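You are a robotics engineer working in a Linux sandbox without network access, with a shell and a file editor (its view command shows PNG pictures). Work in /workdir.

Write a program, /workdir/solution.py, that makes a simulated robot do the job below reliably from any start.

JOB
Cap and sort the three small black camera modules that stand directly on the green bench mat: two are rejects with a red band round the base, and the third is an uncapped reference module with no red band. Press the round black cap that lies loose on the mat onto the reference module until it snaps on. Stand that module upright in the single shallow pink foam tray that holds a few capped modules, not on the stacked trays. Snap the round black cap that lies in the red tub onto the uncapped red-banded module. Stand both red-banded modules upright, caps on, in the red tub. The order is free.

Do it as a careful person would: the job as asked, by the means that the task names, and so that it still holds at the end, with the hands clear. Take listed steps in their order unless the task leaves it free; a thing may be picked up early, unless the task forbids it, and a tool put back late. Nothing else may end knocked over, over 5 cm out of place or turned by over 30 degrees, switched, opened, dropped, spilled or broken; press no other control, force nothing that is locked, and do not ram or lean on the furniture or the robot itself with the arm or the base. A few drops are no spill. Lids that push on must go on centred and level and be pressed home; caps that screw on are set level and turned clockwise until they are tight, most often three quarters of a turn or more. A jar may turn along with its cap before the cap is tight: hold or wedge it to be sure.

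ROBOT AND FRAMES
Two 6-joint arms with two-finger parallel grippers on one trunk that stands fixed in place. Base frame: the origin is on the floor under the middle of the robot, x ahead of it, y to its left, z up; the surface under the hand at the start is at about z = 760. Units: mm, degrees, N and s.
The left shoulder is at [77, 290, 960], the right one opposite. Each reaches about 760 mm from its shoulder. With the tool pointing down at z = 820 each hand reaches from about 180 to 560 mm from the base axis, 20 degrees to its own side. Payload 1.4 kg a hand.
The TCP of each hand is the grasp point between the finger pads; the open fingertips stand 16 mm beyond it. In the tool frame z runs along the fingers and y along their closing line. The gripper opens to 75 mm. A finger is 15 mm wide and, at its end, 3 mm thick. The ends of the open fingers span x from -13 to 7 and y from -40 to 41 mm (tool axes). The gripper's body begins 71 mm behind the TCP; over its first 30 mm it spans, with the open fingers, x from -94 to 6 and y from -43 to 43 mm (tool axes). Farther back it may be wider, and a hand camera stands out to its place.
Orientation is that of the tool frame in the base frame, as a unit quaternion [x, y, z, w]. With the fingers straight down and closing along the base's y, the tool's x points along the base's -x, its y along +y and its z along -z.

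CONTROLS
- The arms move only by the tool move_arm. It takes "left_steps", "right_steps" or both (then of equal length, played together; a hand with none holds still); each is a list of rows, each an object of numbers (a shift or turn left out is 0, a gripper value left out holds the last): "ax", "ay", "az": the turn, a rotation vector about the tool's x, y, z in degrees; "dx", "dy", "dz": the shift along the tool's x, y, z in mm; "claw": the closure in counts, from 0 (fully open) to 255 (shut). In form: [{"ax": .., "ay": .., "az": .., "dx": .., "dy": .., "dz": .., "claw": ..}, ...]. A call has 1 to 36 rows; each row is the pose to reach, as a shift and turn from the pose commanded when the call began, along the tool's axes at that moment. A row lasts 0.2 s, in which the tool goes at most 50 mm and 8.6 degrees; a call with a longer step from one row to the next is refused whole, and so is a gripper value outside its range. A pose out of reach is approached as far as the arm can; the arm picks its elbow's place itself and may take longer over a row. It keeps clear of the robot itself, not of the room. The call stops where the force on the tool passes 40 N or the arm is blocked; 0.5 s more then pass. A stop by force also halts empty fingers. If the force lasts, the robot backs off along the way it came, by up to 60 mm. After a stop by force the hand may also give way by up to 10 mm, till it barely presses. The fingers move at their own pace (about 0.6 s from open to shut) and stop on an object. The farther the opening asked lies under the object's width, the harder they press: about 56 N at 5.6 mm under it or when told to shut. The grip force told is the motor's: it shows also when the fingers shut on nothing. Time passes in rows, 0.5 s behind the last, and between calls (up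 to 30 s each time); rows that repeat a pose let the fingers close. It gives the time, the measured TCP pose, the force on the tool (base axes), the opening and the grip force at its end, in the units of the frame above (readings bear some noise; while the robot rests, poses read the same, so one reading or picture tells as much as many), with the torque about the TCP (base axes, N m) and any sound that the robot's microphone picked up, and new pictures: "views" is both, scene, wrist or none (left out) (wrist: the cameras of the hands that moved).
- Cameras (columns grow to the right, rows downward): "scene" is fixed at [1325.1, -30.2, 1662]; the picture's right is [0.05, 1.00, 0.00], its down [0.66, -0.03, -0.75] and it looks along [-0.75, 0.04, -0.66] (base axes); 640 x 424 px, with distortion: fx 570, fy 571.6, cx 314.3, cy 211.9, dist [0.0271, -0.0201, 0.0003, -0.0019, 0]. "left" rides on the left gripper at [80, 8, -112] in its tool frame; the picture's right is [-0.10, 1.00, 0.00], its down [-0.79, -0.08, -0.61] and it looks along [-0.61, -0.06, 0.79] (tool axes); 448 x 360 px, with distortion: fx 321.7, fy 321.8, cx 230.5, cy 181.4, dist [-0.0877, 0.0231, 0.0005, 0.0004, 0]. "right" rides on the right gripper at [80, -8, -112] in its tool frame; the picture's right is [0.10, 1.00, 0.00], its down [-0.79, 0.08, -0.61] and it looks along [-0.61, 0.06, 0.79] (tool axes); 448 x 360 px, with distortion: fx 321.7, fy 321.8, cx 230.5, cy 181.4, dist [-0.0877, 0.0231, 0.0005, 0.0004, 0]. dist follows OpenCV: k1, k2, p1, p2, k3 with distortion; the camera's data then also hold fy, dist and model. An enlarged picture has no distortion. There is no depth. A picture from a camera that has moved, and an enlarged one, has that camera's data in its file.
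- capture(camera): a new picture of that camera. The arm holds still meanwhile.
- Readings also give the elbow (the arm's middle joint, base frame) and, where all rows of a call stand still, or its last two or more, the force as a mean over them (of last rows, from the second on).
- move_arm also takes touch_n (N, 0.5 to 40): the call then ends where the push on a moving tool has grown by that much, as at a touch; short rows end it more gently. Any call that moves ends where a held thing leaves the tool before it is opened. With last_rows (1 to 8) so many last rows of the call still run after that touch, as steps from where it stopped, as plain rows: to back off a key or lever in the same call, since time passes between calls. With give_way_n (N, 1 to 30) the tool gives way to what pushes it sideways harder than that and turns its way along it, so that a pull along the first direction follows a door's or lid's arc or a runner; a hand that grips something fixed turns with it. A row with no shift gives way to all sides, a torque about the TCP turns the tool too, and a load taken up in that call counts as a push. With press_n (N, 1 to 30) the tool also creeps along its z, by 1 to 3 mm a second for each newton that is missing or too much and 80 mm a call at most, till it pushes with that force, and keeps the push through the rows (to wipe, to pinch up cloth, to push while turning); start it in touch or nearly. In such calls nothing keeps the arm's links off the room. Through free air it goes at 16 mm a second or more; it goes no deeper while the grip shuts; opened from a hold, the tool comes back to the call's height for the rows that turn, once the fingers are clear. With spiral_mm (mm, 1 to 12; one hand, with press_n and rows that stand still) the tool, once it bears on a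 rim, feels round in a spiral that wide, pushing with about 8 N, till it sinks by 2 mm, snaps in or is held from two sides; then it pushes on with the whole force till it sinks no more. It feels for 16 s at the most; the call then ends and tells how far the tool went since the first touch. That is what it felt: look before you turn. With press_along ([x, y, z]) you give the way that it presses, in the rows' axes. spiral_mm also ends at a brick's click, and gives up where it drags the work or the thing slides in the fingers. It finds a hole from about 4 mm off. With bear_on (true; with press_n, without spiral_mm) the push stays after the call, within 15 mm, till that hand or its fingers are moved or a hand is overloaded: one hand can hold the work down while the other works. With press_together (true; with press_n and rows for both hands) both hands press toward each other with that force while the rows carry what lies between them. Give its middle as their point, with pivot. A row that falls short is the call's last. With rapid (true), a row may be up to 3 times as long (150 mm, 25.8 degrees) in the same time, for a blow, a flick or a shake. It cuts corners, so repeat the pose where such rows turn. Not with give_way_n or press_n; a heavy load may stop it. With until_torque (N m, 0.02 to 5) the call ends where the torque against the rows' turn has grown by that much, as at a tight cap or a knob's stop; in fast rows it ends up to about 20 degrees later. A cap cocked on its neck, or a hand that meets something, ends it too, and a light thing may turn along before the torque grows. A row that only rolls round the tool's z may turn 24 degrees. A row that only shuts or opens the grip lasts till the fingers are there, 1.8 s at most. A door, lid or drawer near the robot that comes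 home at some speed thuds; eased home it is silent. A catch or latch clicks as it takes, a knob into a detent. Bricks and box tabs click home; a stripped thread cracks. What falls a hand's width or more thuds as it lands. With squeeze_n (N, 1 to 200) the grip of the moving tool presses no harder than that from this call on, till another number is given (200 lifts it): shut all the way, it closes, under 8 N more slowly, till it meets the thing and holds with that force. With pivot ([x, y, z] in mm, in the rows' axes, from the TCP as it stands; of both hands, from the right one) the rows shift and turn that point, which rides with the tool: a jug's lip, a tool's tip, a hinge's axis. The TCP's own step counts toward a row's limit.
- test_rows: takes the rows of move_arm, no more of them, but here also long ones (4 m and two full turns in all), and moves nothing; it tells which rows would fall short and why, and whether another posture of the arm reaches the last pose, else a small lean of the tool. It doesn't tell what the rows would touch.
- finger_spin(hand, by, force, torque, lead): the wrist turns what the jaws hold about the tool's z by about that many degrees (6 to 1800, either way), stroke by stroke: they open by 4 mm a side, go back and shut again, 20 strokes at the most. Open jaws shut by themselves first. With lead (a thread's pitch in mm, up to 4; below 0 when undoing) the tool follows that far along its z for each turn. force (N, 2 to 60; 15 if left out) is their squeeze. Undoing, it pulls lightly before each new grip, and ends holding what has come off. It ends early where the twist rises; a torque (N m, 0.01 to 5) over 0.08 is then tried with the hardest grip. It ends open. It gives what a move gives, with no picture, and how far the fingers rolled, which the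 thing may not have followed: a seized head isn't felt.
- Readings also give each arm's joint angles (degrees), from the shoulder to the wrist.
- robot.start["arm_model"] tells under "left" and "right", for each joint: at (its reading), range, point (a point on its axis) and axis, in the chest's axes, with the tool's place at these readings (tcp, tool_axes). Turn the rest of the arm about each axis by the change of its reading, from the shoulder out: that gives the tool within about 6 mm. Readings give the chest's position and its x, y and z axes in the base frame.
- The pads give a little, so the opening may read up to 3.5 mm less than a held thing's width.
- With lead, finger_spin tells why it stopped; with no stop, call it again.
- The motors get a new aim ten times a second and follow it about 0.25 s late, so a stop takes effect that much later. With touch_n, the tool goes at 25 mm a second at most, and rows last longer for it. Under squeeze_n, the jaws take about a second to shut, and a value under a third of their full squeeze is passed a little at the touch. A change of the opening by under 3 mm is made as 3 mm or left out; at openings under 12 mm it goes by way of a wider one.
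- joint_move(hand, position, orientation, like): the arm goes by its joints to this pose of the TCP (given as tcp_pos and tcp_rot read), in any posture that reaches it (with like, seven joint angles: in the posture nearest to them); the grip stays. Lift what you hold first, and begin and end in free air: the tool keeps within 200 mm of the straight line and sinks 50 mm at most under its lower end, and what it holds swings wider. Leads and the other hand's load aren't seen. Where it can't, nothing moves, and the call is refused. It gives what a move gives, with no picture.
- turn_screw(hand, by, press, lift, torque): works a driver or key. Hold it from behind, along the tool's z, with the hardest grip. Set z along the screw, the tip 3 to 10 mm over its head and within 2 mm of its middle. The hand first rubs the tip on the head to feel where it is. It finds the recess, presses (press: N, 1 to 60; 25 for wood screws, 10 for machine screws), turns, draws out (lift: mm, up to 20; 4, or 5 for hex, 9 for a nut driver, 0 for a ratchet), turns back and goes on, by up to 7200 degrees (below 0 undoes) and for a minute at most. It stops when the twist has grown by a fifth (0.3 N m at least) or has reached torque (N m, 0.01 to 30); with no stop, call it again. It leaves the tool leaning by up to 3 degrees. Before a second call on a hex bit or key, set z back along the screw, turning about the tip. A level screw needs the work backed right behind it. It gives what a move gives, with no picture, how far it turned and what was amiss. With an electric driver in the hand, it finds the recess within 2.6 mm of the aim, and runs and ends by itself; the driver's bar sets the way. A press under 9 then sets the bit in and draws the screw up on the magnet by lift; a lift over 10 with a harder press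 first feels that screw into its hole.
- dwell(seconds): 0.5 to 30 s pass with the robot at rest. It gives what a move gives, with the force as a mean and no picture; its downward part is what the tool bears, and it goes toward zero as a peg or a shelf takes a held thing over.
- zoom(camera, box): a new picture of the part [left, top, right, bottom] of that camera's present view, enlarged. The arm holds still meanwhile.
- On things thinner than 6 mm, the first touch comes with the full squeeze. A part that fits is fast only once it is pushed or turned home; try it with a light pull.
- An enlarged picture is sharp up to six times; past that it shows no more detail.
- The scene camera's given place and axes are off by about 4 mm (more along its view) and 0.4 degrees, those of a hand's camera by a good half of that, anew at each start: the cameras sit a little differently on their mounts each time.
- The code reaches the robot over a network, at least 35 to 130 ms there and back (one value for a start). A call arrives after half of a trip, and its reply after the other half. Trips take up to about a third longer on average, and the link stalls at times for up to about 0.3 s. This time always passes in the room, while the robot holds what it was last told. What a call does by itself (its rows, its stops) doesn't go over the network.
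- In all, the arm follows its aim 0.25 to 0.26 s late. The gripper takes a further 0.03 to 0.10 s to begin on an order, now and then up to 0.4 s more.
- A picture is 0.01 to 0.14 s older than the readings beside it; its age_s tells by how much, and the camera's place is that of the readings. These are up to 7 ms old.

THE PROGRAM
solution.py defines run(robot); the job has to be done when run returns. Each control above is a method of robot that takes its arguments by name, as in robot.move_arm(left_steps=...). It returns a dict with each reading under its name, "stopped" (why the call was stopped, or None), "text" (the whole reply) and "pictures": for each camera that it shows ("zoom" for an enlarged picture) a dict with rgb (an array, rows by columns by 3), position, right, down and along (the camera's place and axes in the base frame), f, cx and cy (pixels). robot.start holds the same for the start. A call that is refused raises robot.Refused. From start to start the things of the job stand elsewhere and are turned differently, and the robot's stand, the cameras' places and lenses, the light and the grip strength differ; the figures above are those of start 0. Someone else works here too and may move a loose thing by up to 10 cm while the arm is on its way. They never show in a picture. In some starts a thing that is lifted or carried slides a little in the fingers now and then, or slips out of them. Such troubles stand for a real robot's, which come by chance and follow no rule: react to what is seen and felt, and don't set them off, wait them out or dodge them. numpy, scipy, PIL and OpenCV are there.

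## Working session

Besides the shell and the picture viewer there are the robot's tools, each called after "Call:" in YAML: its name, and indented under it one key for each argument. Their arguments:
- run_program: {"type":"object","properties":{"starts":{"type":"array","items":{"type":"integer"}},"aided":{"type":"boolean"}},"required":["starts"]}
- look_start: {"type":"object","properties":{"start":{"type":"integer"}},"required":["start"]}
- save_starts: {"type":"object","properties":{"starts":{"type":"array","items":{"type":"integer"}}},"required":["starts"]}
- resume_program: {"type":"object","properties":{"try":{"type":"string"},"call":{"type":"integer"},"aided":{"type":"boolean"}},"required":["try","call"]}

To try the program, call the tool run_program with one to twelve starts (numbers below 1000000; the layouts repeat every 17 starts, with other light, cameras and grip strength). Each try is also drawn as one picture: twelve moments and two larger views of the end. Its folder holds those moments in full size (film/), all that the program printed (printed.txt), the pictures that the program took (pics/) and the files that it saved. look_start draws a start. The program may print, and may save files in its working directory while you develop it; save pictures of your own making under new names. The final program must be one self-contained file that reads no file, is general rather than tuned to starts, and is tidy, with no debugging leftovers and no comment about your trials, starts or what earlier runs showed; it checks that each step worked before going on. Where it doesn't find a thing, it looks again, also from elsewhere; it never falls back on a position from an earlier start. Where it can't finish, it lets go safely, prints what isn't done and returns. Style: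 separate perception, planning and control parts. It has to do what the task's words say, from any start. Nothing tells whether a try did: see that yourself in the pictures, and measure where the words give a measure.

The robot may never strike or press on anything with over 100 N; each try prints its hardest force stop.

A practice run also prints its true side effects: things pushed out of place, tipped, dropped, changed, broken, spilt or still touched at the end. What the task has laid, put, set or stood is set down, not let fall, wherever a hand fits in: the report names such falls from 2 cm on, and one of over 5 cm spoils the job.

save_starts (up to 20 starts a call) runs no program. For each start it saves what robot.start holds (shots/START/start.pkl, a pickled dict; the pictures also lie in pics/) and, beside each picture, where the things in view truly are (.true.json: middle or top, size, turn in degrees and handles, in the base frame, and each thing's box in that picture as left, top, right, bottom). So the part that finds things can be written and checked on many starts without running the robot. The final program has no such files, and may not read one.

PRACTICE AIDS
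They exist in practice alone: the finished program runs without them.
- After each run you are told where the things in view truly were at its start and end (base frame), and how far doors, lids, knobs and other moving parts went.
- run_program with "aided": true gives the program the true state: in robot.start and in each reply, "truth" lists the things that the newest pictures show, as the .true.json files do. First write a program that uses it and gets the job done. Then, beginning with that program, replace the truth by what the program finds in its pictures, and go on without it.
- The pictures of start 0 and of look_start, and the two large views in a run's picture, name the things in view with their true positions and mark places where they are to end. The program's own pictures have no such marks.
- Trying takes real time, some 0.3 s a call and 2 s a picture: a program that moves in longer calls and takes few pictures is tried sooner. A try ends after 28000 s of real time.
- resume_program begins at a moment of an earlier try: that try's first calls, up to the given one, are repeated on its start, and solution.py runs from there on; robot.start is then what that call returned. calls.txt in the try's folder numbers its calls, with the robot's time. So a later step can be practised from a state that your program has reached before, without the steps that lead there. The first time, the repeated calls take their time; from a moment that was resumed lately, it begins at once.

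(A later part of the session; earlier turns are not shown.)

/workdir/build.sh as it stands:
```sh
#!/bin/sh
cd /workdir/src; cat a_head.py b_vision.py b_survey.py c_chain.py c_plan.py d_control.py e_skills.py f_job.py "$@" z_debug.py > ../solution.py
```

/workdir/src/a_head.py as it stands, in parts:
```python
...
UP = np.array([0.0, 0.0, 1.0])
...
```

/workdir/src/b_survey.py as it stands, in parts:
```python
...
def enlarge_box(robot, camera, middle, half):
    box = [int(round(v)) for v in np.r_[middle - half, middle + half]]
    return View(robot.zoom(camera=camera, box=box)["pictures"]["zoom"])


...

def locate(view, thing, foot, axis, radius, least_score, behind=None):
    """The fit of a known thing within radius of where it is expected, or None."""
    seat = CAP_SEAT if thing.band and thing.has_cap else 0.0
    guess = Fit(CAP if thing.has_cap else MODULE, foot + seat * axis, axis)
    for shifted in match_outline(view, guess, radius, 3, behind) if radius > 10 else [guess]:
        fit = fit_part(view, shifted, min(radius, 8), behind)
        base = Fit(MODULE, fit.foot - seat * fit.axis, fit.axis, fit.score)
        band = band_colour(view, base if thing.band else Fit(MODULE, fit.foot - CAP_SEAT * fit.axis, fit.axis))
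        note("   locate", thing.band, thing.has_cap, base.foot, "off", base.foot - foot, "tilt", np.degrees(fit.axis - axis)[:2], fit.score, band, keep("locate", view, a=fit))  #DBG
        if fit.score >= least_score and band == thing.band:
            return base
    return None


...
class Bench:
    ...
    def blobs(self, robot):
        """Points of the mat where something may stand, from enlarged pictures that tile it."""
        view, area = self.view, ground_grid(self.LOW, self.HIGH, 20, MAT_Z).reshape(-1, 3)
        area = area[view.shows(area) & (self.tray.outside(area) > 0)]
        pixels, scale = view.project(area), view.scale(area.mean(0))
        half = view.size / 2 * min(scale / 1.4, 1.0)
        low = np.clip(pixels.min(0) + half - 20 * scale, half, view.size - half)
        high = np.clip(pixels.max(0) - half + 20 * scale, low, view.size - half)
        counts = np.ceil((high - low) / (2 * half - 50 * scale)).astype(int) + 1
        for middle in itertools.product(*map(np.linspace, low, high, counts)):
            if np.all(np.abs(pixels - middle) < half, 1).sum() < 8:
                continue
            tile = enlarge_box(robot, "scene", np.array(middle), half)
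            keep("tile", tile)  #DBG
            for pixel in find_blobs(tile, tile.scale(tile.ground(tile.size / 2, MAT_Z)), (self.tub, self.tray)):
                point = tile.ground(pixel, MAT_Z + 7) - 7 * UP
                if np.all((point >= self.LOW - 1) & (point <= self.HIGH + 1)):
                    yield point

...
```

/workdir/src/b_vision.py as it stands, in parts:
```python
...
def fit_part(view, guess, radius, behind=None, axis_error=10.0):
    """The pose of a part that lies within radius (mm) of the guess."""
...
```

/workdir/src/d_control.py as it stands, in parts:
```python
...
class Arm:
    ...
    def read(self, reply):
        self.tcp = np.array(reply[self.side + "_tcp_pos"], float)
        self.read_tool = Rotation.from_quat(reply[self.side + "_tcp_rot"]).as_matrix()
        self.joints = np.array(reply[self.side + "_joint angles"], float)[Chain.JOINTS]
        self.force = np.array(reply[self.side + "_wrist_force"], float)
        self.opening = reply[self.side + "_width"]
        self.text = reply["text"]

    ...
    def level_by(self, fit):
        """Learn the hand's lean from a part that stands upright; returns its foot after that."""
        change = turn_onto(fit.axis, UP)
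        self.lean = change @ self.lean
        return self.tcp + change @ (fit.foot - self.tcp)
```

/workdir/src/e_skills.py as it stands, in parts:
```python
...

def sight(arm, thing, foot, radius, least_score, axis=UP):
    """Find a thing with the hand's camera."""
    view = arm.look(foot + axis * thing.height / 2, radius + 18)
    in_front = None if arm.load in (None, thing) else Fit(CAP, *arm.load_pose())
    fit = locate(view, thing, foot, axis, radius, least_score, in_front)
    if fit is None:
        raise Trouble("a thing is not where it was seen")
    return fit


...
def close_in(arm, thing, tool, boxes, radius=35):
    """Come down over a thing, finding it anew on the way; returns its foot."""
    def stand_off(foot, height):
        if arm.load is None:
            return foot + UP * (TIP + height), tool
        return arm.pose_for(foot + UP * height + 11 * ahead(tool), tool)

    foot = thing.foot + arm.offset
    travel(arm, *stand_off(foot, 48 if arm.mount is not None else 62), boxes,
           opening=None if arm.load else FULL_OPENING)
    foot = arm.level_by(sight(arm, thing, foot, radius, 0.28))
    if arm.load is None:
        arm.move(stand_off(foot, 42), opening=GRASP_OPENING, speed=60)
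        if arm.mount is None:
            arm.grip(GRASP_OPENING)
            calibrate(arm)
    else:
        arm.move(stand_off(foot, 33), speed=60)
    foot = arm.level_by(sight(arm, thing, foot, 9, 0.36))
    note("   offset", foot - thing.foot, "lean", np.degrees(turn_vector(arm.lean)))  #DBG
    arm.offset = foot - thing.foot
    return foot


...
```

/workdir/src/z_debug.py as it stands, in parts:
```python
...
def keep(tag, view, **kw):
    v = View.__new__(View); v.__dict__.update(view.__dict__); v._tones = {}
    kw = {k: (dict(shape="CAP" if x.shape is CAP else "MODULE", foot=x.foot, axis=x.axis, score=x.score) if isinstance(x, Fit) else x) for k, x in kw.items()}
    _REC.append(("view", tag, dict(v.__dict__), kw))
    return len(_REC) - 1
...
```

Call:
run_program:
  starts: [0]
  aided: true

```text
start 0: the program crashed; ended at 27 s after 32 calls; force stops 0; side effects: reference module/cap is still touched; picture: runs/010_start0/film.png
truly, at the start (base frame, mm): reference module middle [267.0, 84.0, 770.0], turned 11.0 degrees; foam work tray top [650.0, 99.0, 768.0], turned -90.0 degrees; red-banded reject module middle [376.0, -73.0, 770.0], turned -65.0 degrees; reject tub top [305.0, -185.0, 763.0], turned -81.0 degrees; red-banded reject module middle [300.0, -100.0, 770.0], turned -90.0 degrees; round cap middle [305.0, -185.0, 770.0], turned -81.0 degrees; reject tub middle [305.0, -185.0, 777.0], turned -81.0 degrees; round cap middle [360.0, 150.0, 766.0], turned -90.0 degrees; round cap middle [300.0, -100.0, 777.0], turned -90.0 degrees; round cap middle [507.0, -51.0, 785.0], turned 80.0 degrees; camera module middle [507.0, -51.0, 778.0], turned 80.0 degrees; round cap middle [539.0, -53.0, 785.0], turned -140.0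 degrees; round cap middle [514.0, -16.0, 785.0], turned -150.0 degrees; camera module middle [539.0, -53.0, 778.0], turned -140.0 degrees; camera module middle [514.0, -16.0, 778.0], turned -150.0 degrees; round cap middle [548.0, -8.0, 785.0], turned -145.0 degrees
truly, at the end (base frame, mm): reference module middle [267.0, 84.0, 770.0], turned 11.0 degrees; foam work tray top [650.0, 99.0, 768.0], turned -90.0 degrees; red-banded reject module middle [376.0, -73.0, 770.0], turned -65.0 degrees; reject tub top [305.0, -185.0, 763.0], turned -81.0 degrees; red-banded reject module middle [300.0, -100.0, 770.0], turned -90.0 degrees; round cap middle [272.0, 74.0, 799.0], turned -108.0 degrees; round cap middle [300.0, -100.0, 777.0], turned -90.0 degrees; round cap middle [305.0, -185.0, 770.0], turned -81.0 degrees; reject tub middle [305.0, -185.0, 777.0], turned -81.0 degrees; round cap middle [514.0, -16.0, 785.0], turned -150.0 degrees; camera module middle [514.0, -16.0, 778.0], turned -150.0 degrees; round cap middle [507.0, -51.0, 785.0], turned 80.0 degrees; camera module middle [507.0, -51.0, 778.0], turned 80.0 degrees; round cap middle [548.0, -8.0, 785.0], turned -145.0 degrees; camera module middle [548.0, -8.0, 778.0], turned -145.0 degrees; round cap middle [539.0, -53.0, 785.0], turned -140.0 degrees
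Traceback (most recent call last):
  File "solution.py", line 1356, in run
    _run(robot)
    ~~~~^^^^^^^
  File "solution.py", line 1322, in run
    Job(robot).run()
    ~~~~~~~~~~~~~~^^
  File "solution.py", line 1308, in run
    self.reference_step()
    ~~~~~~~~~~~~~~~~~~~^^
  File "solution.py", line 1257, in reference_step
    arm, pitch = self.cap(bare[0], caps[0])
                 ~~~~~~~~^^^^^^^^^^^^^^^^^^
  File "solution.py", line 1223, in cap
    put_cap_on(arm, module, self.tool_at(arm, module, pitch, RELEASE_OPENING), self.boxes)
    ~~~~~~~~~~^^^^^^^^^^^^^^^^^^^^^^^^^^^^^^^^^^^^^^^^^^^^^^^^^^^^^^^^^^^^^^^^^^^^^^^^^^^^
  File "solution.py", line 1127, in put_cap_on
    foot = slip_cap_over(arm, module, foot, tool)
  File "solution.py", line 1081, in slip_cap_over
    aim = target + 4 * UP - mean(slides) - mean(arrivals)
                            ~~~~^^^^^^^^
  File "solution.py", line 1075, in mean
    return np.sum(errors[-6:], 0) * [1, 1, 0] / (len(errors[-6:]) + 0.5)
           ~~~~~~~~~~~~~~~~~~~~~~~^~~~~~~~~~~
TypeError: can't multiply sequence by non-int of type 'numpy.float64'
```

```bash
cd /workdir; grep -v "^    mv" runs/010_start0/dbg.txt | grep -v "locate None True\|ident" | cut -c1-200 | head -150
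```

```text
survey [ 306.5 -192.5  760. ] 8.75 0.55 [674.5  87.5 760. ] -0.3 0.55 [([300.0, -106.0], 'red', True, True), ([375.0, -80.0], 'red', False, True), ([361.0, 142.0], None, True, True), ([268.0, 76.0], '
   fingers [ 0.7   1.27 -3.31] 0.88 17
   offset [-1.3   8.39  0.56] lean [ 0.18 -1.67  0.  ]
   grasp miss [ 0.57  1.62 -0.72]
   hold [-1.06  0.15 16.19] [ 0.01  0.01 -1.  ] 24.6
   locate white False [266.82  83.28 759.4 ] off [ 0.2  -1.46 -1.15] tilt [-4.5  -2.84] 0.32 white 26
   locate white False [261.26  80.69 762.25] off [-0.44  0.64  2.34] tilt [4.01 2.53] 0.46 white 28
   offset [-3.32  6.45  2.18] lean [-0.14 -1.19  0.01]
   hold [-0.5  -0.39 16.12] [ 0.01  0.01 -1.  ] 24.6
```

```bash
cd /workdir && cat > ed.py <<'EOF'
def sub(f,a,b,n=1):
    s=open(f).read(); assert a in s,(f,a); open(f,'w').write(s.replace(a,b) if n==0 else s.replace(a,b,n))
def between(f,a,b,new):
    s=open(f).read(); i=s.index(a); j=s.index(b,i+1) if b else len(s); open(f,'w').write(s[:i]+new+s[j:])
EOF
python - <<'EOF'
from ed import *
f='src/e_skills.py'
sub(f,"return np.sum(errors[-6:], 0) * [1, 1, 0] / (len(errors[-6:]) + 0.5)","return sum(errors[-6:]) * np.array([1, 1, 0]) / (len(errors[-6:]) + 0.5)")
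sub(f,"def sight(arm, thing, foot, radius, least_score, axis=UP):","def sight(arm, thing, foot, radius, least_score, axis=UP, axis_error=10.0):")
sub(f,"locate(view, thing, foot, axis, radius, least_score, in_front)","locate(view, thing, foot, axis, radius, least_score, in_front, axis_error)")
sub(f,"""    foot = arm.level_by(sight(arm, thing, foot, radius, 0.28))
""","""    if arm.mount is None:
        foot = arm.level_by(sight(arm, thing, foot, radius, 0.28))
    else:
        foot = sight(arm, thing, foot, radius, 0.25, axis_error=0.1).foot
""")
f='src/b_survey.py'
sub(f,"least_score, behind=None):","least_score, behind=None, axis_error=10.0):")
sub(f,"fit_part(view, shifted, min(radius, 8), behind)","fit_part(view, shifted, min(radius, 8), behind, axis_error)")
between(f,"        half = view.size / 2 * min(scale","            keep(\"tile\"","""        half = view.size / 2 * min(scale / 1.3, 1.0)
        while len(pixels) > 6:
            middles = np.clip(pixels, half, view.size - half)
            shown = np.all(np.abs(pixels - middles[:, None]) < half - 18 * scale, -1)
            if not shown.any():
                break
            best = shown.sum(1).argmax()
            pixels = pixels[~shown[best]]
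            tile = enlarge_box(robot, "scene", middles[best], half)
""")
EOF
./build.sh
```

```text
(no output)
```

Call:
run_program:
  starts: [0]
  aided: true

```text
start 0: the program ran to its end; ended at 290 s after 298 calls; force stops 0; side effects: reference module is still touched; reference module/cap is still touched; picture: runs/011_start0/film.png
truly, at the start (base frame, mm): reference module middle [267.0, 84.0, 770.0], turned 11.0 degrees; foam work tray top [650.0, 99.0, 768.0], turned -90.0 degrees; red-banded reject module middle [376.0, -73.0, 770.0], turned -65.0 degrees; reject tub top [305.0, -185.0, 763.0], turned -81.0 degrees; red-banded reject module middle [300.0, -100.0, 770.0], turned -90.0 degrees; round cap middle [305.0, -185.0, 770.0], turned -81.0 degrees; reject tub middle [305.0, -185.0, 777.0], turned -81.0 degrees; round cap middle [360.0, 150.0, 766.0], turned -90.0 degrees; round cap middle [300.0, -100.0, 777.0], turned -90.0 degrees; round cap middle [507.0, -51.0, 785.0], turned 80.0 degrees; camera module middle [507.0, -51.0, 778.0], turned 80.0 degrees; round cap middle [539.0, -53.0, 785.0], turned -140.0 degrees; round cap middle [514.0, -16.0, 785.0], turned -150.0 degrees; camera module middle [539.0, -53.0, 778.0], turned -140.0 degrees; camera module middle [514.0, -16.0, 778.0], turned -150.0 degrees; round cap middle [548.0, -8.0, 785.0], turned -145.0 degrees
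truly, at the end (base frame, mm): reference module middle [618.0, 137.0, 820.0], turned 33.0 degrees; foam work tray top [650.0, 99.0, 768.0], turned -90.0 degrees; red-banded reject module middle [376.0, -73.0, 770.0], turned -65.0 degrees; reject tub top [305.0, -185.0, 763.0], turned -81.0 degrees; red-banded reject module middle [300.0, -100.0, 770.0], turned -90.0 degrees; round cap middle [618.0, 137.0, 826.0], turned -84.0 degrees; foam work tray middle [681.0, 99.0, 774.0], turned -90.0 degrees; round cap middle [548.0, -8.0, 785.0], turned -145.0 degrees; camera module middle [548.0, -8.0, 778.0], turned -145.0 degrees; round cap middle [514.0, -16.0, 785.0], turned -150.0 degrees; camera module middle [514.0, -16.0, 778.0], turned -150.0 degrees; round cap middle [539.0, -53.0, 785.0], turned -140.0 degrees; camera module middle [539.0, -53.0, 778.0], turned -140.0 degrees; round cap middle [791.0, 260.0, 785.0], turned -160.0 degrees; round cap middle [507.0, -51.0, 785.0], turned 80.0 degrees; camera module middle [791.0, 260.0, 778.0], turned -160.0 degrees
Setback: a thing is not where it was seen
Setback: a thing is not where it was seen
Setback: a thing is not where it was seen
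Setback: a thing is not where it was seen
Not done.
```

```bash
cd /workdir; grep -v "^    mv" runs/011_start0/dbg.txt | grep -v "locate None True\|ident" | cut -c1-170 | head -170
```

```text
survey [ 306.5 -192.5  760. ] 8.75 0.55 [674.5  87.5 760. ] -0.3 0.55 [([300.0, -106.0], 'red', True, True), ([375.0, -80.0], 'red', False, True), ([361.0, 142.0], None, 
   fingers [ 0.75  1.16 -3.24] 0.88 14
   offset [-1.25  8.43  0.52] lean [ 0.11 -1.7   0.  ]
   grasp miss [ 0.59  1.43 -0.41]
   hold [-0.43  0.   15.88] [-0.01 -0.01 -1.  ] 24.6
   locate white False [264.74  83.78 765.18] off [-2.01 -1.19  4.66] tilt [ 0. -0.] 0.26 white 23
   locate white False [264.8   83.24 762.81] off [ 0.06 -0.54 -2.37] tilt [-0.43 -0.43] 0.43 white 25
   offset [-3.58  6.32  2.82] lean [-0.33 -1.27  0.01]
   hold [-0.46 -0.12 15.94] [-0.   -0.01 -1.  ] 24.6
   pair [-0.35 -1.64 23.13] moved [ 0.88 -0.34 -1.03] tilt [ 0.03 -0.22] 0.67 0.48 28
   touch [-0.79 -0.02 -0.99] n 5 1
   pair [-1.54 -0.15 19.31] moved [ 0.25 -0.13 -0.52] tilt [ 0.06 -0.15] 0.67 0.5 34
   touch [ 1.49 -0.51 -0.65] n 8 2
   pair [ 1.53  0.27 19.27] moved [-0.52 -0.53 -0.5 ] tilt [ 0.66 -0.28] 0.65 0.51 39
   touch [ 1.2   0.67 -0.47] n 9 3
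   pair [ 0.89 -0.13 19.69] moved [ 0.71  0.33 -0.66] tilt [ 0.08 -0.05] 0.66 0.51 42
   touch [-1.44 -0.23 -5.64] n 10 4
   press 1 [-1.65  1.1  11.46] [ 0.1 -0.7  5.3]
   !! 56.5 ['heard: snap'] None
   press 4 [-2.2   0.55 10.57] [ 1.7 -0.1  7.5]
   locate white True [263.24  84.58 791.05] off [ 0.19  0.24 -0.07] tilt [ 0.03 -0.04] 0.56 white 50
   bare [321.42  18.32 762.82] 172 0.84 53
   bare [285.42  -5.68 762.82] 172 0.84 55
   bare [357.42  66.32 762.82] 172 0.9 57
   locate white True [358.32  68.57 803.29] off [ 0.08 -0.16 -0.36] tilt [-0.01  0.02] 0.6 white 58
   hold [-0.36  0.36 26.72] [-0.02 -0.01 -1.  ] 24.3
   locate white True [355.69  67.21 775.11] off [-0.25 -0.25  0.22] tilt [0.18 0.04] 0.61 white 60
   hold [-0.38  0.01 26.5 ] [-0.02 -0.01 -1.  ] 24.3
   down at [-0.88  0.72 -1.81] [ 0.43 -0.24]
   locate white True [356.76  68.18 762.37] off [0.22 1.15 1.36] tilt [0.29 0.09] 0.57 white 66
survey [ 305.5 -192.5  760. ] 10.16 0.56 [674.5  86.5 760. ] -0.59 0.55 [([300.0, -106.0], 'red', True, True), ([375.0, -80.0], 'red', False, True), ([359.0, 61.0], 'whit
   locate white True [357.16  65.73 760.86] off [ 1.94 -1.58 -1.95] tilt [0.   0.02] 0.35 white 77
   locate white True [358.1   64.76 759.74] off [ 0.95 -0.97 -1.13] tilt [0.52 1.46] 0.57 white 79
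   offset [-0.18  5.2  -0.34] lean [ 1.13 -1.79 -0.01]
   locate white True [359.7   67.28 758.78] off [ 1.09  1.09 -0.88] tilt [ 0.12 -0.05] 0.52 white 81
   grasp miss [ 1.75 -0.71 -1.23]
   locate white True [359.67  66.87 758.97] off [-0.04 -0.41  0.18] tilt [ 0.1  -0.04] 0.51 white 83
   grasp miss [ 1.67 -0.78  0.64]
   locate white True [358.8   66.49 788.21] off [ 0.46 -0.42  0.88] tilt [-0.53  0.43] 0.47 white 86
   hold [ 4.45 -0.04 22.1 ] [-0.49  0.   -0.87] 24.9
   bare [619.79 137.27 767.66] 172 1.0 89
   locate white True [621.02 137.26 810.06] off [ 1.14  0.45 -0.23] tilt [ 0.07 -0.05] 0.48 red 90
SETBACK a thing is not where it was seen
   bare [360.82 197.2  759.66] 172 1.0 92
   locate white True [355.56 197.21 796.46] off [-0.07  0.25  0.07] tilt [ 0.32 -0.13] 0.47 white 93
   hold [ 4.55  0.17 21.97] [-0.5   0.   -0.87] 24.9
   locate white True [359.74 198.3  769.4 ] off [ 0.18  0.38 -0.11] tilt [-0.09 -0.08] 0.48 white 95
   hold [ 4.57  0.58 22.09] [-0.5  -0.   -0.87] 24.9
   down at [-1.62  0.15 -2.53] [ 0.25 -0.03]
   locate white True [358.45 196.69 758.58] off [-0.75 -0.66  1.44] tilt [-0.25  0.09] 0.6 white 101
survey [ 306.5 -192.5  760. ] 10.16 0.55 [674.5  86.5 760. ] -0.26 0.57 [([300.0, -106.0], 'red', True, True), ([375.0, -80.0], 'red', False, True), ([357.0, 190.0], 'whi
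   locate white True [356.43 197.52 760.88] off [-0.78  2.69  1.22] tilt [-0.01 -0.01] 0.39 white 111
   locate white True [356.77 199.79 760.64] off [ 0.34  2.27 -0.24] tilt [-0.27 -1.17] 0.57 white 113
   offset [-0.89  9.    0.6 ] lean [-0.04 -1.52  0.01]
   locate white True [356.36 197.08 760.24] off [-0.13 -1.54 -0.36] tilt [-0.1  0.1] 0.61 white 115
   grasp miss [1.29 0.71 0.24]
   locate white True [358.22 197.69 788.48] off [ 0.78 -0.13  1.84] tilt [ 0.2  -0.07] 0.58 white 118
   hold [-2.19  0.14 23.01] [ 0. -0. -1.] 24.9
   bare [384.11  93.   760.6 ] 172 0.94 121
   locate white True [385.12  92.67 801.13] off [-0.09 -0.07  0.24] tilt [0.09 0.03] 0.61 white 122
   hold [-2.16  0.04 22.77] [ 0. -0. -1.] 24.9
   locate white True [383.95  92.44 772.31] off [-0.37  0.28  0.28] tilt [ 0.07 -0.04] 0.62 white 124
   hold [-1.69  0.07 22.49] [ 0. -0. -1.] 24.9
   down at [ 0.15 -0.27  0.52] [0.13 0.27]
   locate white True [383.91  92.58 762.1 ] off [-0.36 -0.14  0.99] tilt [-0.05 -0.07] 0.52 white 129
survey [ 306.5 -193.5  760. ] 7.58 0.54 [675.5  86.5 760. ] 0.0 0.55 [([300.0, -106.0], 'red', True, True), ([375.0, -80.0], 'red', False, True), ([385.0, 85.0], 'white',
   locate white True [385.2   90.18 759.7 ] off [ 0.88 -4.17 -0.9 ] tilt [0.   0.02] 0.36 white 139
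   locate white True [385.38  89.62 759.5 ] off [ 0.18 -0.57 -0.2 ] tilt [0.15 1.12] 0.58 white 141
   offset [ 0.33  5.42 -0.54] lean [ 1.08 -1.67 -0.01]
   locate white True [386.33  92.02 758.57] off [ 0.8   1.25 -0.89] tilt [0.08 0.06] 0.5 white 143
   grasp miss [ 1.32 -1.27  0.04]
   locate white True [385.43  90.41 787.55] off [ 0.58 -0.81  0.18] tilt [-0.29  0.29] 0.46 white 146
   hold [ 4.75 -0.36 23.5 ] [-0.49  0.01 -0.87] 24.9
   bare [625.83 156.92 767.46] 172 1.0 149
   locate white True [625.39 157.93 808.27] off [ 0.58  0.41 -0.21] tilt [ 0.39 -0.07] 0.49 red 150
SETBACK a thing is not where it was seen
   bare [361.33 197.42 759.46] 172 1.0 152
   locate white True [359.72 201.45 797.62] off [ 0.05  0.6  -0.24] tilt [ 0.41 -0.22] 0.49 white 153
   hold [ 5.    0.23 23.65] [-0.5   0.01 -0.87] 24.9
   locate white True [357.77 198.71 769.33] off [-0.74  0.4  -0.89] tilt [0.2  0.04] 0.49 white 155
   hold [ 6.16  0.35 24.02] [-0.5   0.01 -0.87] 24.9
   down at [-2.02  0.76 -3.09] [ 0.44 -0.15]
   locate white True [359.81 197.2  758.73] off [ 0.5  -0.98  2.36] tilt [-0.18  0.15] 0.61 white 161
survey [ 306.5 -193.5  760. ] 6.64 0.54 [675.5  86.5 760. ] 0.0 0.56 [([300.0, -106.0], 'red', True, True), ([375.0, -80.0], 'red', False, True), ([358.0, 190.0], 'white'
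   locate white True [357.3  198.36 761.14] off [-1.46  2.49  1.67] tilt [-0. -0.] 0.4 white 171
   locate white True [358.07 200.52 760.5 ] off [ 0.77  2.16 -0.63] tilt [-0.19 -1.03] 0.57 white 173
   offset [-0.54  9.07  0.47] lean [ 0.05 -1.48  0.01]
   locate white True [357.94 197.97 760.05] off [ 0.05 -1.55 -0.42] tilt [-0.19 -0.06] 0.61 white 175
   grasp miss [1.77 0.66 0.95]
   locate white True [358.1  198.63 789.54] off [-0.07  0.1   0.39] tilt [0.03 0.56] 0.57 white 178
   hold [-1.69  0.07 23.76] [ 0.01  0.01 -1.  ] 24.6
   bare [384.46  93.07 760.47] 172 0.9 181
   locate white True [384.66  92.48 799.11] off [ 0.02  0.3  -0.43] tilt [ 0.06 -0.07] 0.58 white 182
   hold [-1.55  0.33 24.19] [ 0.01  0.01 -1.  ] 24.6
   locate white True [385.9   92.41 772.67] off [-0.34 -0.7   0.36] tilt [-0.08  0.14] 0.62 white 184
   hold [-1.65 -0.44 23.82] [ 0.01  0.01 -1.  ] 24.6
   down at [ 0.43 -1.37  0.21] [-0.22  0.23]
   locate white True [385.36  93.52 761.99] off [0.47 1.82 1.32] tilt [-0.01 -0.27] 0.51 white 189
survey [ 306.5 -192.5  760. ] 9.92 0.56 [674.5  86.5 760. ] -0.3 0.56 [([300.0, -106.0], 'red', True, True), ([375.0, -80.0], 'red', False, True), ([386.0, 85.0], 'white'
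   locate white True [386.37  90.8  759.86] off [ 0.62 -3.74 -0.6 ] tilt [-0.    0.03] 0.37 white 199
   locate white True [386.53  89.55 759.5 ] off [ 0.16 -1.25 -0.36] tilt [0.22 1.06] 0.56 white 201
   offset [ 0.47  5.15 -0.55] lean [ 1.12 -1.7  -0.01]
   locate white True [387.78  91.7  758.44] off [ 1.03  1.08 -1.  ] tilt [-0.16  0.22] 0.5 white 203
   grasp miss [ 3.84 -0.99 -0.63]
   locate white True [387.33  91.63 758.29] off [-0.45 -0.07 -0.15] tilt [0.06 0.  ] 0.51 white 205
   grasp miss [-2.87  0.39  0.41]
   locate white True [386.84  90.45 758.43] off [-0.5  -1.18  0.14] tilt [0.01 0.  ] 0.5 white 207
   grasp miss [-0.1  -0.45  1.28]
   locate white True [387.92  89.87 788.27] off [0.46 0.15 0.02] tilt [-0.06  0.33] 0.47 white 210
   hold [ 6.89  0.38 22.07] [-0.5   0.   -0.87] 24.6
   bare [620.21 136.94 767.45] 172 1.0 213
   locate white True [618.99 137.85 807.37] off [ 0.67 -0.21 -0.06] tilt [ 0.21 -0.01] 0.47 red 214
SETBACK a thing is not where it was seen
   bare [361.47 197.15 759.45] 172 1.0 216
   locate white True [359.25 197.2  797.95] off [ 0.07 -0.04  0.45] tilt [ 0.17 -0.13] 0.48 white 217
   hold [ 6.6   0.36 21.72] [-0.5   0.   -0.87] 24.6
   locate white True [357.34 197.76 768.71] off [-0.04  0.02 -0.24] tilt [ 0.22 -0.01] 0.48 white 219
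   hold [ 6.76  0.37 21.9 ] [-0.5   0.   -0.86] 24.6
   down at [-3.6   0.37 -2.81] [ 0.4  -0.19]
   locate white True [357.93 198.66 758.53] off [0.05 1.13 1.89] tilt [-0.17  0.17] 0.61 white 225
survey [ 306.5 -192.5  760. ] 9.92 0.56 [674.5  92.5 760. ] -0.59 0.54 [([300.0, -106.0], 'red', True, True), ([375.0, -80.0], 'red', False, True), ([540.0, -329.0], None
   locate white True [355.4  198.97 760.86] off [-1.68  2.84  1.41] tilt [-0.01 -0.01] 0.4 white 237
   locate white True [356.4  201.02 760.94] off [0.99 2.05 0.08] tilt [-0.2  -1.09] 0.58 white 239
   offset [-0.41  8.97  0.94] lean [ 0.02 -1.5   0.01]
   locate white True [355.46 198.44 759.66] off [-0.74 -1.49 -1.27] tilt [-0.17 -0.05] 0.6 white 241
   grasp miss [-0.44  0.65 -1.14]
   locate white True [355.6  198.5  760.16] off [0.14 0.05 0.49] tilt [-0.1   0.15] 0.61 white 243
   grasp miss [-1.23  0.99 -0.14]
   locate white True [355.9  199.47 790.1 ] off [ 0.66 -0.04  0.95] tilt [0.14 0.33] 0.56 white 246
   hold [ 0.59  0.2  24.3 ] [ 0.    0.01 -1.  ] 24.6
   bare [384.59  92.97 760.94] 172 0.9 249
   locate white True [384.08  92.41 802.46] off [-0.64  0.27  0.05] tilt [ 0.01 -0.1 ] 0.58 white 250
   hold [ 1.27  0.06 24.25] [ 0.    0.01 -1.  ] 24.6
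   locate white True [384.77  93.45 773.75] off [ 0.15 -0.09  0.3 ] tilt [-0.13  0.05] 0.59 white 252
   hold [ 1.1   0.07 23.95] [ 0.    0.01 -1.  ] 24.6
   down at [-1.05 -0.95  0.02] [-0.05  0.03]
   locate white True [384.04  93.05 762.  ] off [0.5  1.04 1.05] tilt [-0.04 -0.21] 0.51 white 257
survey [ 306.5 -192.5  760. ] 9.92 0.56 [674.5  86.5 760. ] -0.3 0.57 [([300.0, -106.0], 'red', True, True), ([375.0, -80.0], 'red', False, True), ([539.0, -350.0], None,
   locate white True [385.33  90.49 759.64] off [ 0.42 -4.19 -1.3 ] tilt [-0.    0.02] 0.36 white 268
   locate white True [385.26  89.95 759.3 ] off [-0.06 -0.54 -0.34] tilt [0.21 1.09] 0.59 white 270
   offset [ 0.15  5.34 -0.71] lean [ 1.11 -1.71 -0.01]
   locate white True [386.85  92.4  758.53] off [ 1.38  1.34 -0.75] tilt [0.07 0.12] 0.51 white 272
   grasp miss [ 1.23 -0.01 -1.1 ]
   locate white True [385.93  90.74 758.7 ] off [-0.91 -1.65  0.16] tilt [0.03 0.06] 0.51 white 274
   grasp miss [-0.56 -0.53  0.58]
   locate white True [383.55  91.04 787.11] off [ 0.73 -0.13  1.36] tilt [-0.56 -0.03] 0.46 white 277
   hold [ 6.38  0.31 21.76] [-0.49 -0.01 -0.87] 24.6
   bare [619.88 137.13 767.29] 172 1.0 280
   locate white True [619.64 137.78 808.73] off [0.59 0.06 0.08] tilt [ 0.29 -0.08] 0.47 red 281
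SETBACK a thing is not where it was seen
```

```bash
cd /workdir && wc -l src/*.py && cat build.sh && cat src/a_head.py src/b_vision.py
```

```text
   59 src/a_head.py
  240 src/b_survey.py
  279 src/b_vision.py
   65 src/c_chain.py
  113 src/c_plan.py
  155 src/d_control.py
  248 src/e_skills.py
  167 src/f_job.py
   64 src/x_exp1.py
   79 src/x_exp2.py
   23 src/x_map.py
   36 src/z_debug.py
 1528 total
#!/bin/sh
cd /workdir/src; cat a_head.py b_vision.py b_survey.py c_chain.py c_plan.py d_control.py e_skills.py f_job.py "$@" z_debug.py > ../solution.py
"""Cap two camera modules, then sort all three into the foam tray and the red tub.

Perception fits outline models of the parts to enlarged pictures, planning chooses
hands, postures and free places, control moves the soft arms, and the job part
strings the steps together and checks each of them.  Units: mm, degrees, N.
"""
import itertools
import math
from dataclasses import dataclass, replace

import cv2
import numpy as np
from scipy.spatial.transform import Rotation

UP = np.array([0.0, 0.0, 1.0])
MAT_Z = 760.0
CAP_HEIGHT = 11.0
CAP_SEAT = 10.6          # height of a seated cap's rim over the module's foot
TURRET_TOP = 19.4        # height of the rim of a cap that rests on the lens turret
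TIP = 16.0               # the fingertips stand this far beyond the TCP
FULL_OPENING = 75.0


class Trouble(Exception):
    """A step did not work out; the job looks at the bench again and goes on from there."""


def unit(v):
    v = np.asarray(v, float)
    return v / np.maximum(np.linalg.norm(v, axis=-1, keepdims=True), 1e-12)


def turn(vector):
    """Rotation matrix of a rotation vector in radians."""
    return cv2.Rodrigues(np.asarray(vector, float))[0]


def turn_vector(matrix):
    return Rotation.from_matrix(matrix).as_rotvec()


def turn_onto(a, b):
    """The smallest rotation that takes direction a to direction b."""
    return turn(unit(np.cross(a, b)) * math.radians(angle_between(a, b)))


def angle_between(a, b):
    return math.degrees(math.atan2(np.linalg.norm(np.cross(a, b)), np.dot(a, b)))


def heading(yaw):
    return np.array([math.cos(math.radians(yaw)), math.sin(math.radians(yaw)), 0.0])


def apart(a, b):
    """Distance in the plane of the bench."""
    return math.hypot(a[0] - b[0], a[1] - b[1])


# --------------------------------------------------------------------------------------
# Perception: pictures and outline fitting
# --------------------------------------------------------------------------------------

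class View:
    """A picture together with the camera that took it."""

    def __init__(self, picture):
        self.rgb = picture["rgb"]
        self.eye = np.array(picture["position"], float)
        axes = np.array([picture["right"], picture["down"], picture["along"]], float).T
        self.axes = Rotation.from_matrix(axes).as_matrix()
        self.focal = np.array([picture["f"], picture.get("fy", picture["f"])], float)
        self.centre = np.array([picture["cx"], picture["cy"]], float)
        self.dist = picture.get("dist")
        self.size = np.array(self.rgb.shape[1::-1])
        self._tones = {}

    def project(self, points):
        local = (points - self.eye) @ self.axes
        xy = local[..., :2] / np.maximum(local[..., 2:], 1.0)
        if self.dist is not None:
            k1, k2, p1, p2, k3 = self.dist
            x, y = np.moveaxis(np.clip(xy, -1.3, 1.3), -1, 0)
            r2 = x * x + y * y
            gain = 1 + r2 * (k1 + r2 * (k2 + r2 * k3))
            xy = np.stack([x * gain + 2 * p1 * x * y + p2 * (r2 + 2 * x * x),
                           y * gain + p1 * (r2 + 2 * y * y) + 2 * p2 * x * y], -1)
        return xy * self.focal + self.centre

    def shows(self, points, margin=0):
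        pixels = self.project(points)
        return np.all((pixels >= margin) & (pixels <= self.size - 1 - margin), -1)

    def scale(self, point):
        """Pixels per mm at a point."""
        return self.focal[0] / max((point - self.eye) @ self.axes[:, 2], 1.0)

    def at_height(self, point, z):
        """Where the line of sight through a point crosses the height z."""
        ray = point - self.eye
        return self.eye + ray * (z - self.eye[2]) / ray[2]

    def ground(self, pixel, z):
        """The point at height z that a pixel of an enlarged picture shows."""
        return self.at_height(self.eye + self.axes @ np.r_[(pixel - self.centre) / self.focal, 1], z)

    def tone(self, sigma):
        if sigma not in self._tones:
            self._tones[sigma] = cv2.GaussianBlur(self.rgb.astype(np.float32) + 25, (0, 0), sigma)
        return self._tones[sigma]

    def colours(self, points):
        """The picture's colours at a (rows, columns, 3) grid of points."""
        return sample(self.rgb.astype(np.float32), self.project(points))


def sample(image, pixels):
    pixels = pixels.astype(np.float32)
    return cv2.remap(image, pixels[..., 0], pixels[..., 1], cv2.INTER_LINEAR,
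                     borderMode=cv2.BORDER_REPLICATE)


def edge_normals(view, points, tangents):
    pixels = view.project(points)
    along = unit(view.project(points + 0.1 * tangents) - pixels)
    return pixels, np.c_[-along[:, 1], along[:, 0]]


def find_edges(view, pixels, normals, reach, polarity):
    """Offset (pixels, along the normal) and weight of the likeliest edge near each pixel."""
    sigma = 0.8 if reach < 4 else 1.3
    steps = np.arange(-math.ceil(reach) - 2, math.ceil(reach) + 2.01, 0.5)
    line = pixels[:, None] + normals[:, None] * steps[:, None]
    along = np.c_[normals[:, 1], -normals[:, 0]][:, None]
    profile = sum(sample(view.tone(sigma), line + k * along) for k in (-1.5, 0, 1.5))
    slope = (profile[:, 2:] - profile[:, :-2]) / profile.mean((1, 2))[:, None, None]
    wrong_way = slope.sum(2) * polarity[:, None] < 0
    strength = np.linalg.norm(slope, axis=2) * np.where(wrong_way, 0.1, 1.0)
    before, here, after = strength[:, :-2], strength[:, 1:-1], strength[:, 2:]
    steps = steps[2:-2]
    peak = (here > before) & (here >= after) & (np.abs(steps) <= reach)
    merit = np.where(peak, np.sqrt(here) * np.exp(-0.5 * (steps / (0.6 * reach)) ** 2), 0)
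    best = np.arange(len(pixels)), merit.argmax(1)
    a, b, c = before[best], here[best], after[best]
    found = merit[best] > 0
    offset = steps[best[1]] + 0.25 * (a - c) / np.minimum(a - 2 * b + c, -1e-9)
    contrast = np.where(found, b * sigma, 0)
    return np.where(found, offset, 0), contrast ** 2 / (contrast ** 2 + 0.03 ** 2)


def align_step(view, points, tangents, polarity, motions, reach, stiffness, pull):
    """One robust least-squares step of an outline onto the picture's edges.

    motions holds, for each unknown, how it moves the points; stiffness and pull are
    the prior on the step.  Returns the step and how well each point then lies on an edge.
    """
    pixels, normals = edge_normals(view, points, tangents)
    offset, trust = find_edges(view, pixels, normals, reach, polarity)
    trust = trust * view.shows(points)
    slopes = np.array([((view.project(points + 1e-3 * m) - pixels) * normals).sum(1) * 1e3
                       for m in motions]).T
    step = np.zeros(len(motions))
    for width in (0.6, 0.3, 0.3, 0.3):
        weight = trust / (1 + ((offset - slopes @ step) / (width * reach)) ** 2) ** 2
        step = np.linalg.solve(slopes.T @ (slopes * weight[:, None]) + np.diag(stiffness),
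                               slopes.T @ (weight * offset) + stiffness * pull)
    return step, weight


@dataclass(frozen=True)
class Shape:
    """A round part: its circular edges and its solid profile."""
    rings: tuple             # radius, height, brightness step inward on the near side
    profile: tuple           # radius, height
    plain_rings: tuple       # the rings that are hard to mistake for others
    waist: float             # the height about which the rings lie


CAP = Shape(
    rings=((12.40, 0.0, 0), (12.14, 7.00, 1), (10.91, 7.54, -1), (10.54, 9.98, 0),
           (10.06, 10.67, 1), (9.32, 10.89, 0), (7.31, 10.91, 0), (6.37, 10.97, 0)),
    profile=((12.40, 0.0), (12.14, 7.00), (10.91, 7.54), (10.54, 9.98), (10.06, 10.67),
             (9.32, 10.89)),
    plain_rings=(1, 2), waist=7.0)
MODULE = Shape(
    rings=((12.88, 0.0, 0), (12.92, 7.05, 0), (12.64, 7.10, -1), (11.51, 7.74, -1),
           (11.52, 9.63, 1), (11.11, 10.11, 0)),
    profile=((12.88, 0.0), (12.92, 7.05), (11.51, 7.74), (11.52, 9.63), (11.11, 10.11),
             (10.30, 10.70), (10.30, TURRET_TOP)),
    plain_rings=(0, 1, 2), waist=5.0)


@dataclass
class Fit:
    """A shape at a pose (middle of its foot, and its axis), and how well the picture agrees."""
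    shape: Shape
    foot: np.ndarray
    axis: np.ndarray
    score: float = 0.0

    def frame(self, view):
        """Axes with x toward the camera and z along the part."""
        toward = view.eye - self.foot
        toward = unit(toward - self.axis * (toward @ self.axis))
        return np.c_[toward, np.cross(self.axis, toward), self.axis]

    def varied(self, view, tip=0.0, roll=0.0, nearer=0.0):
        """The pose tilted about its waist and moved along the line of sight."""
        axis = unit(self.frame(view) @ [tip, roll, 1.0])
        foot = self.foot + self.shape.waist * (self.axis - axis)
        return Fit(self.shape, foot + nearer * unit(view.eye - foot), axis)

    def hides(self, view, points, margin):
        """Which of the points lie behind this part."""
        distances = np.r_[0.5, 1, 2, np.arange(3, 48, 1.5)]
        rays = points[:, None] + unit(view.eye - points)[:, None] * distances[:, None]
        local = (rays - self.foot) @ self.frame(view)
        radii, heights = np.array(self.shape.profile).T
        radius = np.interp(local[..., 2], heights, radii + margin, left=0, right=0)
        return (np.hypot(local[..., 0], local[..., 1]) < radius).any(1)

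    def outline(self, view, count, plain=False, behind=None):
        """Visible edge points, their tangents and the expected sign of their contrast."""
        frame, rings = self.frame(view), np.array(self.shape.rings)
        chosen = rings[list(self.shape.plain_rings)] if plain else rings
        angle = np.tile((np.arange(count) + 0.5) * 2 * np.pi / count, len(chosen))
        radius, height, step = np.repeat(chosen, count, 0).T
        polarity = np.where(np.cos(angle) > 0.35, -step, 0)
        tangents = np.c_[-np.sin(angle), np.cos(angle), np.zeros(len(angle))]
        if not plain or 0 in self.shape.plain_rings:
            share = np.tile(np.linspace(0.2, 0.8, 4), 2)[:, None]
            flank = rings[0] * (1 - share) + rings[1] * share
            distance = max((view.eye - self.foot) @ frame[:, 0], 2 * rings[0, 0])
            angle = np.r_[angle, np.repeat([-1, 1], 4) * np.arccos(flank[:, 0] / distance)]
            radius, height = np.r_[radius, flank[:, 0]], np.r_[height, flank[:, 1]]
            polarity = np.r_[polarity, np.zeros(8)]
            tangents = np.r_[tangents, np.tile(UP, (8, 1))]
        points = np.c_[radius * np.cos(angle), radius * np.sin(angle), height] @ frame.T + self.foot
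        seen = ~self.hides(view, points, -0.12)
        if behind is not None:
            seen &= ~behind.hides(view, points, 0.4)
        return points[seen], tangents[seen] @ frame.T, polarity[seen]


def refine(view, fit, reaches, count=64, plain=False, behind=None, axis=None, axis_error=10.0):
    """Draw a fit onto the picture's edges, looking less far (mm) at each round."""
    expected = fit.axis if axis is None else axis
    stiffness = np.array([1e-3] * 3 + [1 / math.radians(axis_error) ** 2] * 2)
    for reach in reaches:
        points, tangents, polarity = fit.outline(view, count, plain, behind)
        if len(points) < count // 3:
            return Fit(fit.shape, fit.foot, fit.axis)
        across = fit.frame(view)[:, :2]
        motions = list(np.eye(3)) + [np.cross(a, points - fit.foot) for a in across.T]
        pull = np.r_[0, 0, 0, np.cross(fit.axis, expected) @ across]
        step, weight = align_step(view, points, tangents, polarity, motions,
                                  max(reach * view.scale(fit.foot), 1.5), stiffness, pull)
        fit = Fit(fit.shape, fit.foot + step[:3], turn(across @ step[3:]) @ fit.axis, weight.mean())
    return fit


def match_outline(view, guess, radius, count, behind=None):
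    """The best few sideways shifts of a guess, by the direction of the picture's edges."""
    scale = view.scale(guess.foot)
    shrink = min(1.0, 3.0 / scale)
    image = cv2.resize(np.log(view.tone(0.8)), None, fx=shrink, fy=shrink,
                       interpolation=cv2.INTER_AREA)
    gx, gy = cv2.Sobel(image, cv2.CV_32F, 1, 0) / 8, cv2.Sobel(image, cv2.CV_32F, 0, 1) / 8
    xx, yy, xy = (gx * gx).sum(2), (gy * gy).sum(2), (gx * gy).sum(2)
    span = int(radius * scale * shrink)
    pad = 2 * span + 1
    straight, slanted = (np.pad(m / (xx + yy + 0.03 ** 2), pad) for m in (xx - yy, 2 * xy))
    points, tangents, _ = guess.outline(view, 48, behind=behind)
    pixels, normals = edge_normals(view, points, tangents)
    pixels = np.round((pixels + 0.5) * shrink - 0.5).astype(int)
    pixels = np.clip(pixels, -span, np.array(image.shape[1::-1]) + span) + pad
    votes = np.zeros((2 * span + 1, 2 * span + 1), np.float32)
    for (u, v), (nx, ny) in zip(pixels, normals):
        window = np.s_[v - span:v + span + 1, u - span:u + span + 1]
        votes += (nx * nx - ny * ny) * straight[window] + 2 * nx * ny * slanted[window]
    found = []
    for _ in range(count):
        v, u = np.unravel_index(votes.argmax(), votes.shape)
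        shift = view.axes[:, :2] @ [u - span, v - span] / (scale * shrink)
        found.append(Fit(guess.shape, guess.foot + shift, guess.axis, votes[v, u] / max(len(pixels), 1)))
        cv2.circle(votes, (int(u), int(v)), 4, -1e3, -1)
    return found


def fit_part(view, guess, radius, behind=None, axis_error=10.0):
    """The pose of a part that lies within radius (mm) of the guess."""
    prior = dict(behind=behind, axis=guess.axis, axis_error=axis_error)
    tips = (-0.08, -0.04, 0.0, 0.04, 0.08) if axis_error > 2 else (0.0,)
    tries = []
    for shifted in match_outline(view, guess, radius, 4, behind):
        for nearer in (-4.0, 4.0):
            rough = refine(view, shifted.varied(view, nearer=nearer), (1.5, 1.2, 0.8, 0.5), 48,
                           plain=True, behind=behind, axis_error=0.1)
            if all(np.linalg.norm(rough.foot - other.foot) > 0.5 for other in tries):
                tries.append(rough)
    best = max((refine(view, rough.varied(view, tip), (0.6, 0.5, 0.4, 0.3), 36, **prior)
                for rough in tries for tip in tips), key=lambda f: f.score)
    changes = [(0, 0, 0), (0, 0, 3), (0, 0, -3)]
    if axis_error > 2:
        changes += [(0.035, 0, 0), (-0.035, 0, 0), (0, 0.035, 0), (0, -0.035, 0)]
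    for _ in range(3):
        last = best.score
        best = max((refine(view, best.varied(view, *change), (0.5, 0.4, 0.35, 0.3, 0.3), **prior)
                    for change in changes), key=lambda f: f.score)
        if best.score < last + 0.03:
            break
    return best


FINGER_OUTLINE = np.array([(5.8, 7.2, -10.0), (6.1, 2.45, 15.5), (5.3, 0.0, 15.9),
                           (-5.4, 0.0, 16.1), (-19.2, 0.0, 0.0)])


def fit_fingers(view, tcp, tool, opening):
    """How far (tool axes) the fingertips appear from where the camera's mount puts them."""
    points, tangents = [], []
    for mirror in ([1, 1, 1], [1, -1, 1]):
        corners = (FINGER_OUTLINE + [0, opening / 2, 0]) * mirror
        for a, b, count in zip(corners, corners[1:], (12, 4, 5, 10)):
            points += [a + (b - a) * (k + 0.75) / (count + 0.5) for k in range(count)]
            tangents += [unit(b - a)] * count
    points, tangents = tcp + np.array(points) @ tool.T, np.array(tangents) @ tool.T
    results = []
    for start in itertools.product((-3.5, 0.0, 3.5), repeat=3):
        shift = np.array(start)
        for reach in (2.2, 1.8, 1.3, 1.0, 0.8, 0.6):
            step, weight = align_step(view, points + tool @ shift, tangents, np.zeros(len(points)),
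                                      tool.T, max(reach * view.scale(tcp), 1.5), np.full(3, 0.05), 0)
            shift = shift + step
        results.append((shift, weight.mean()))
    return max(results, key=lambda r: r[1])
```

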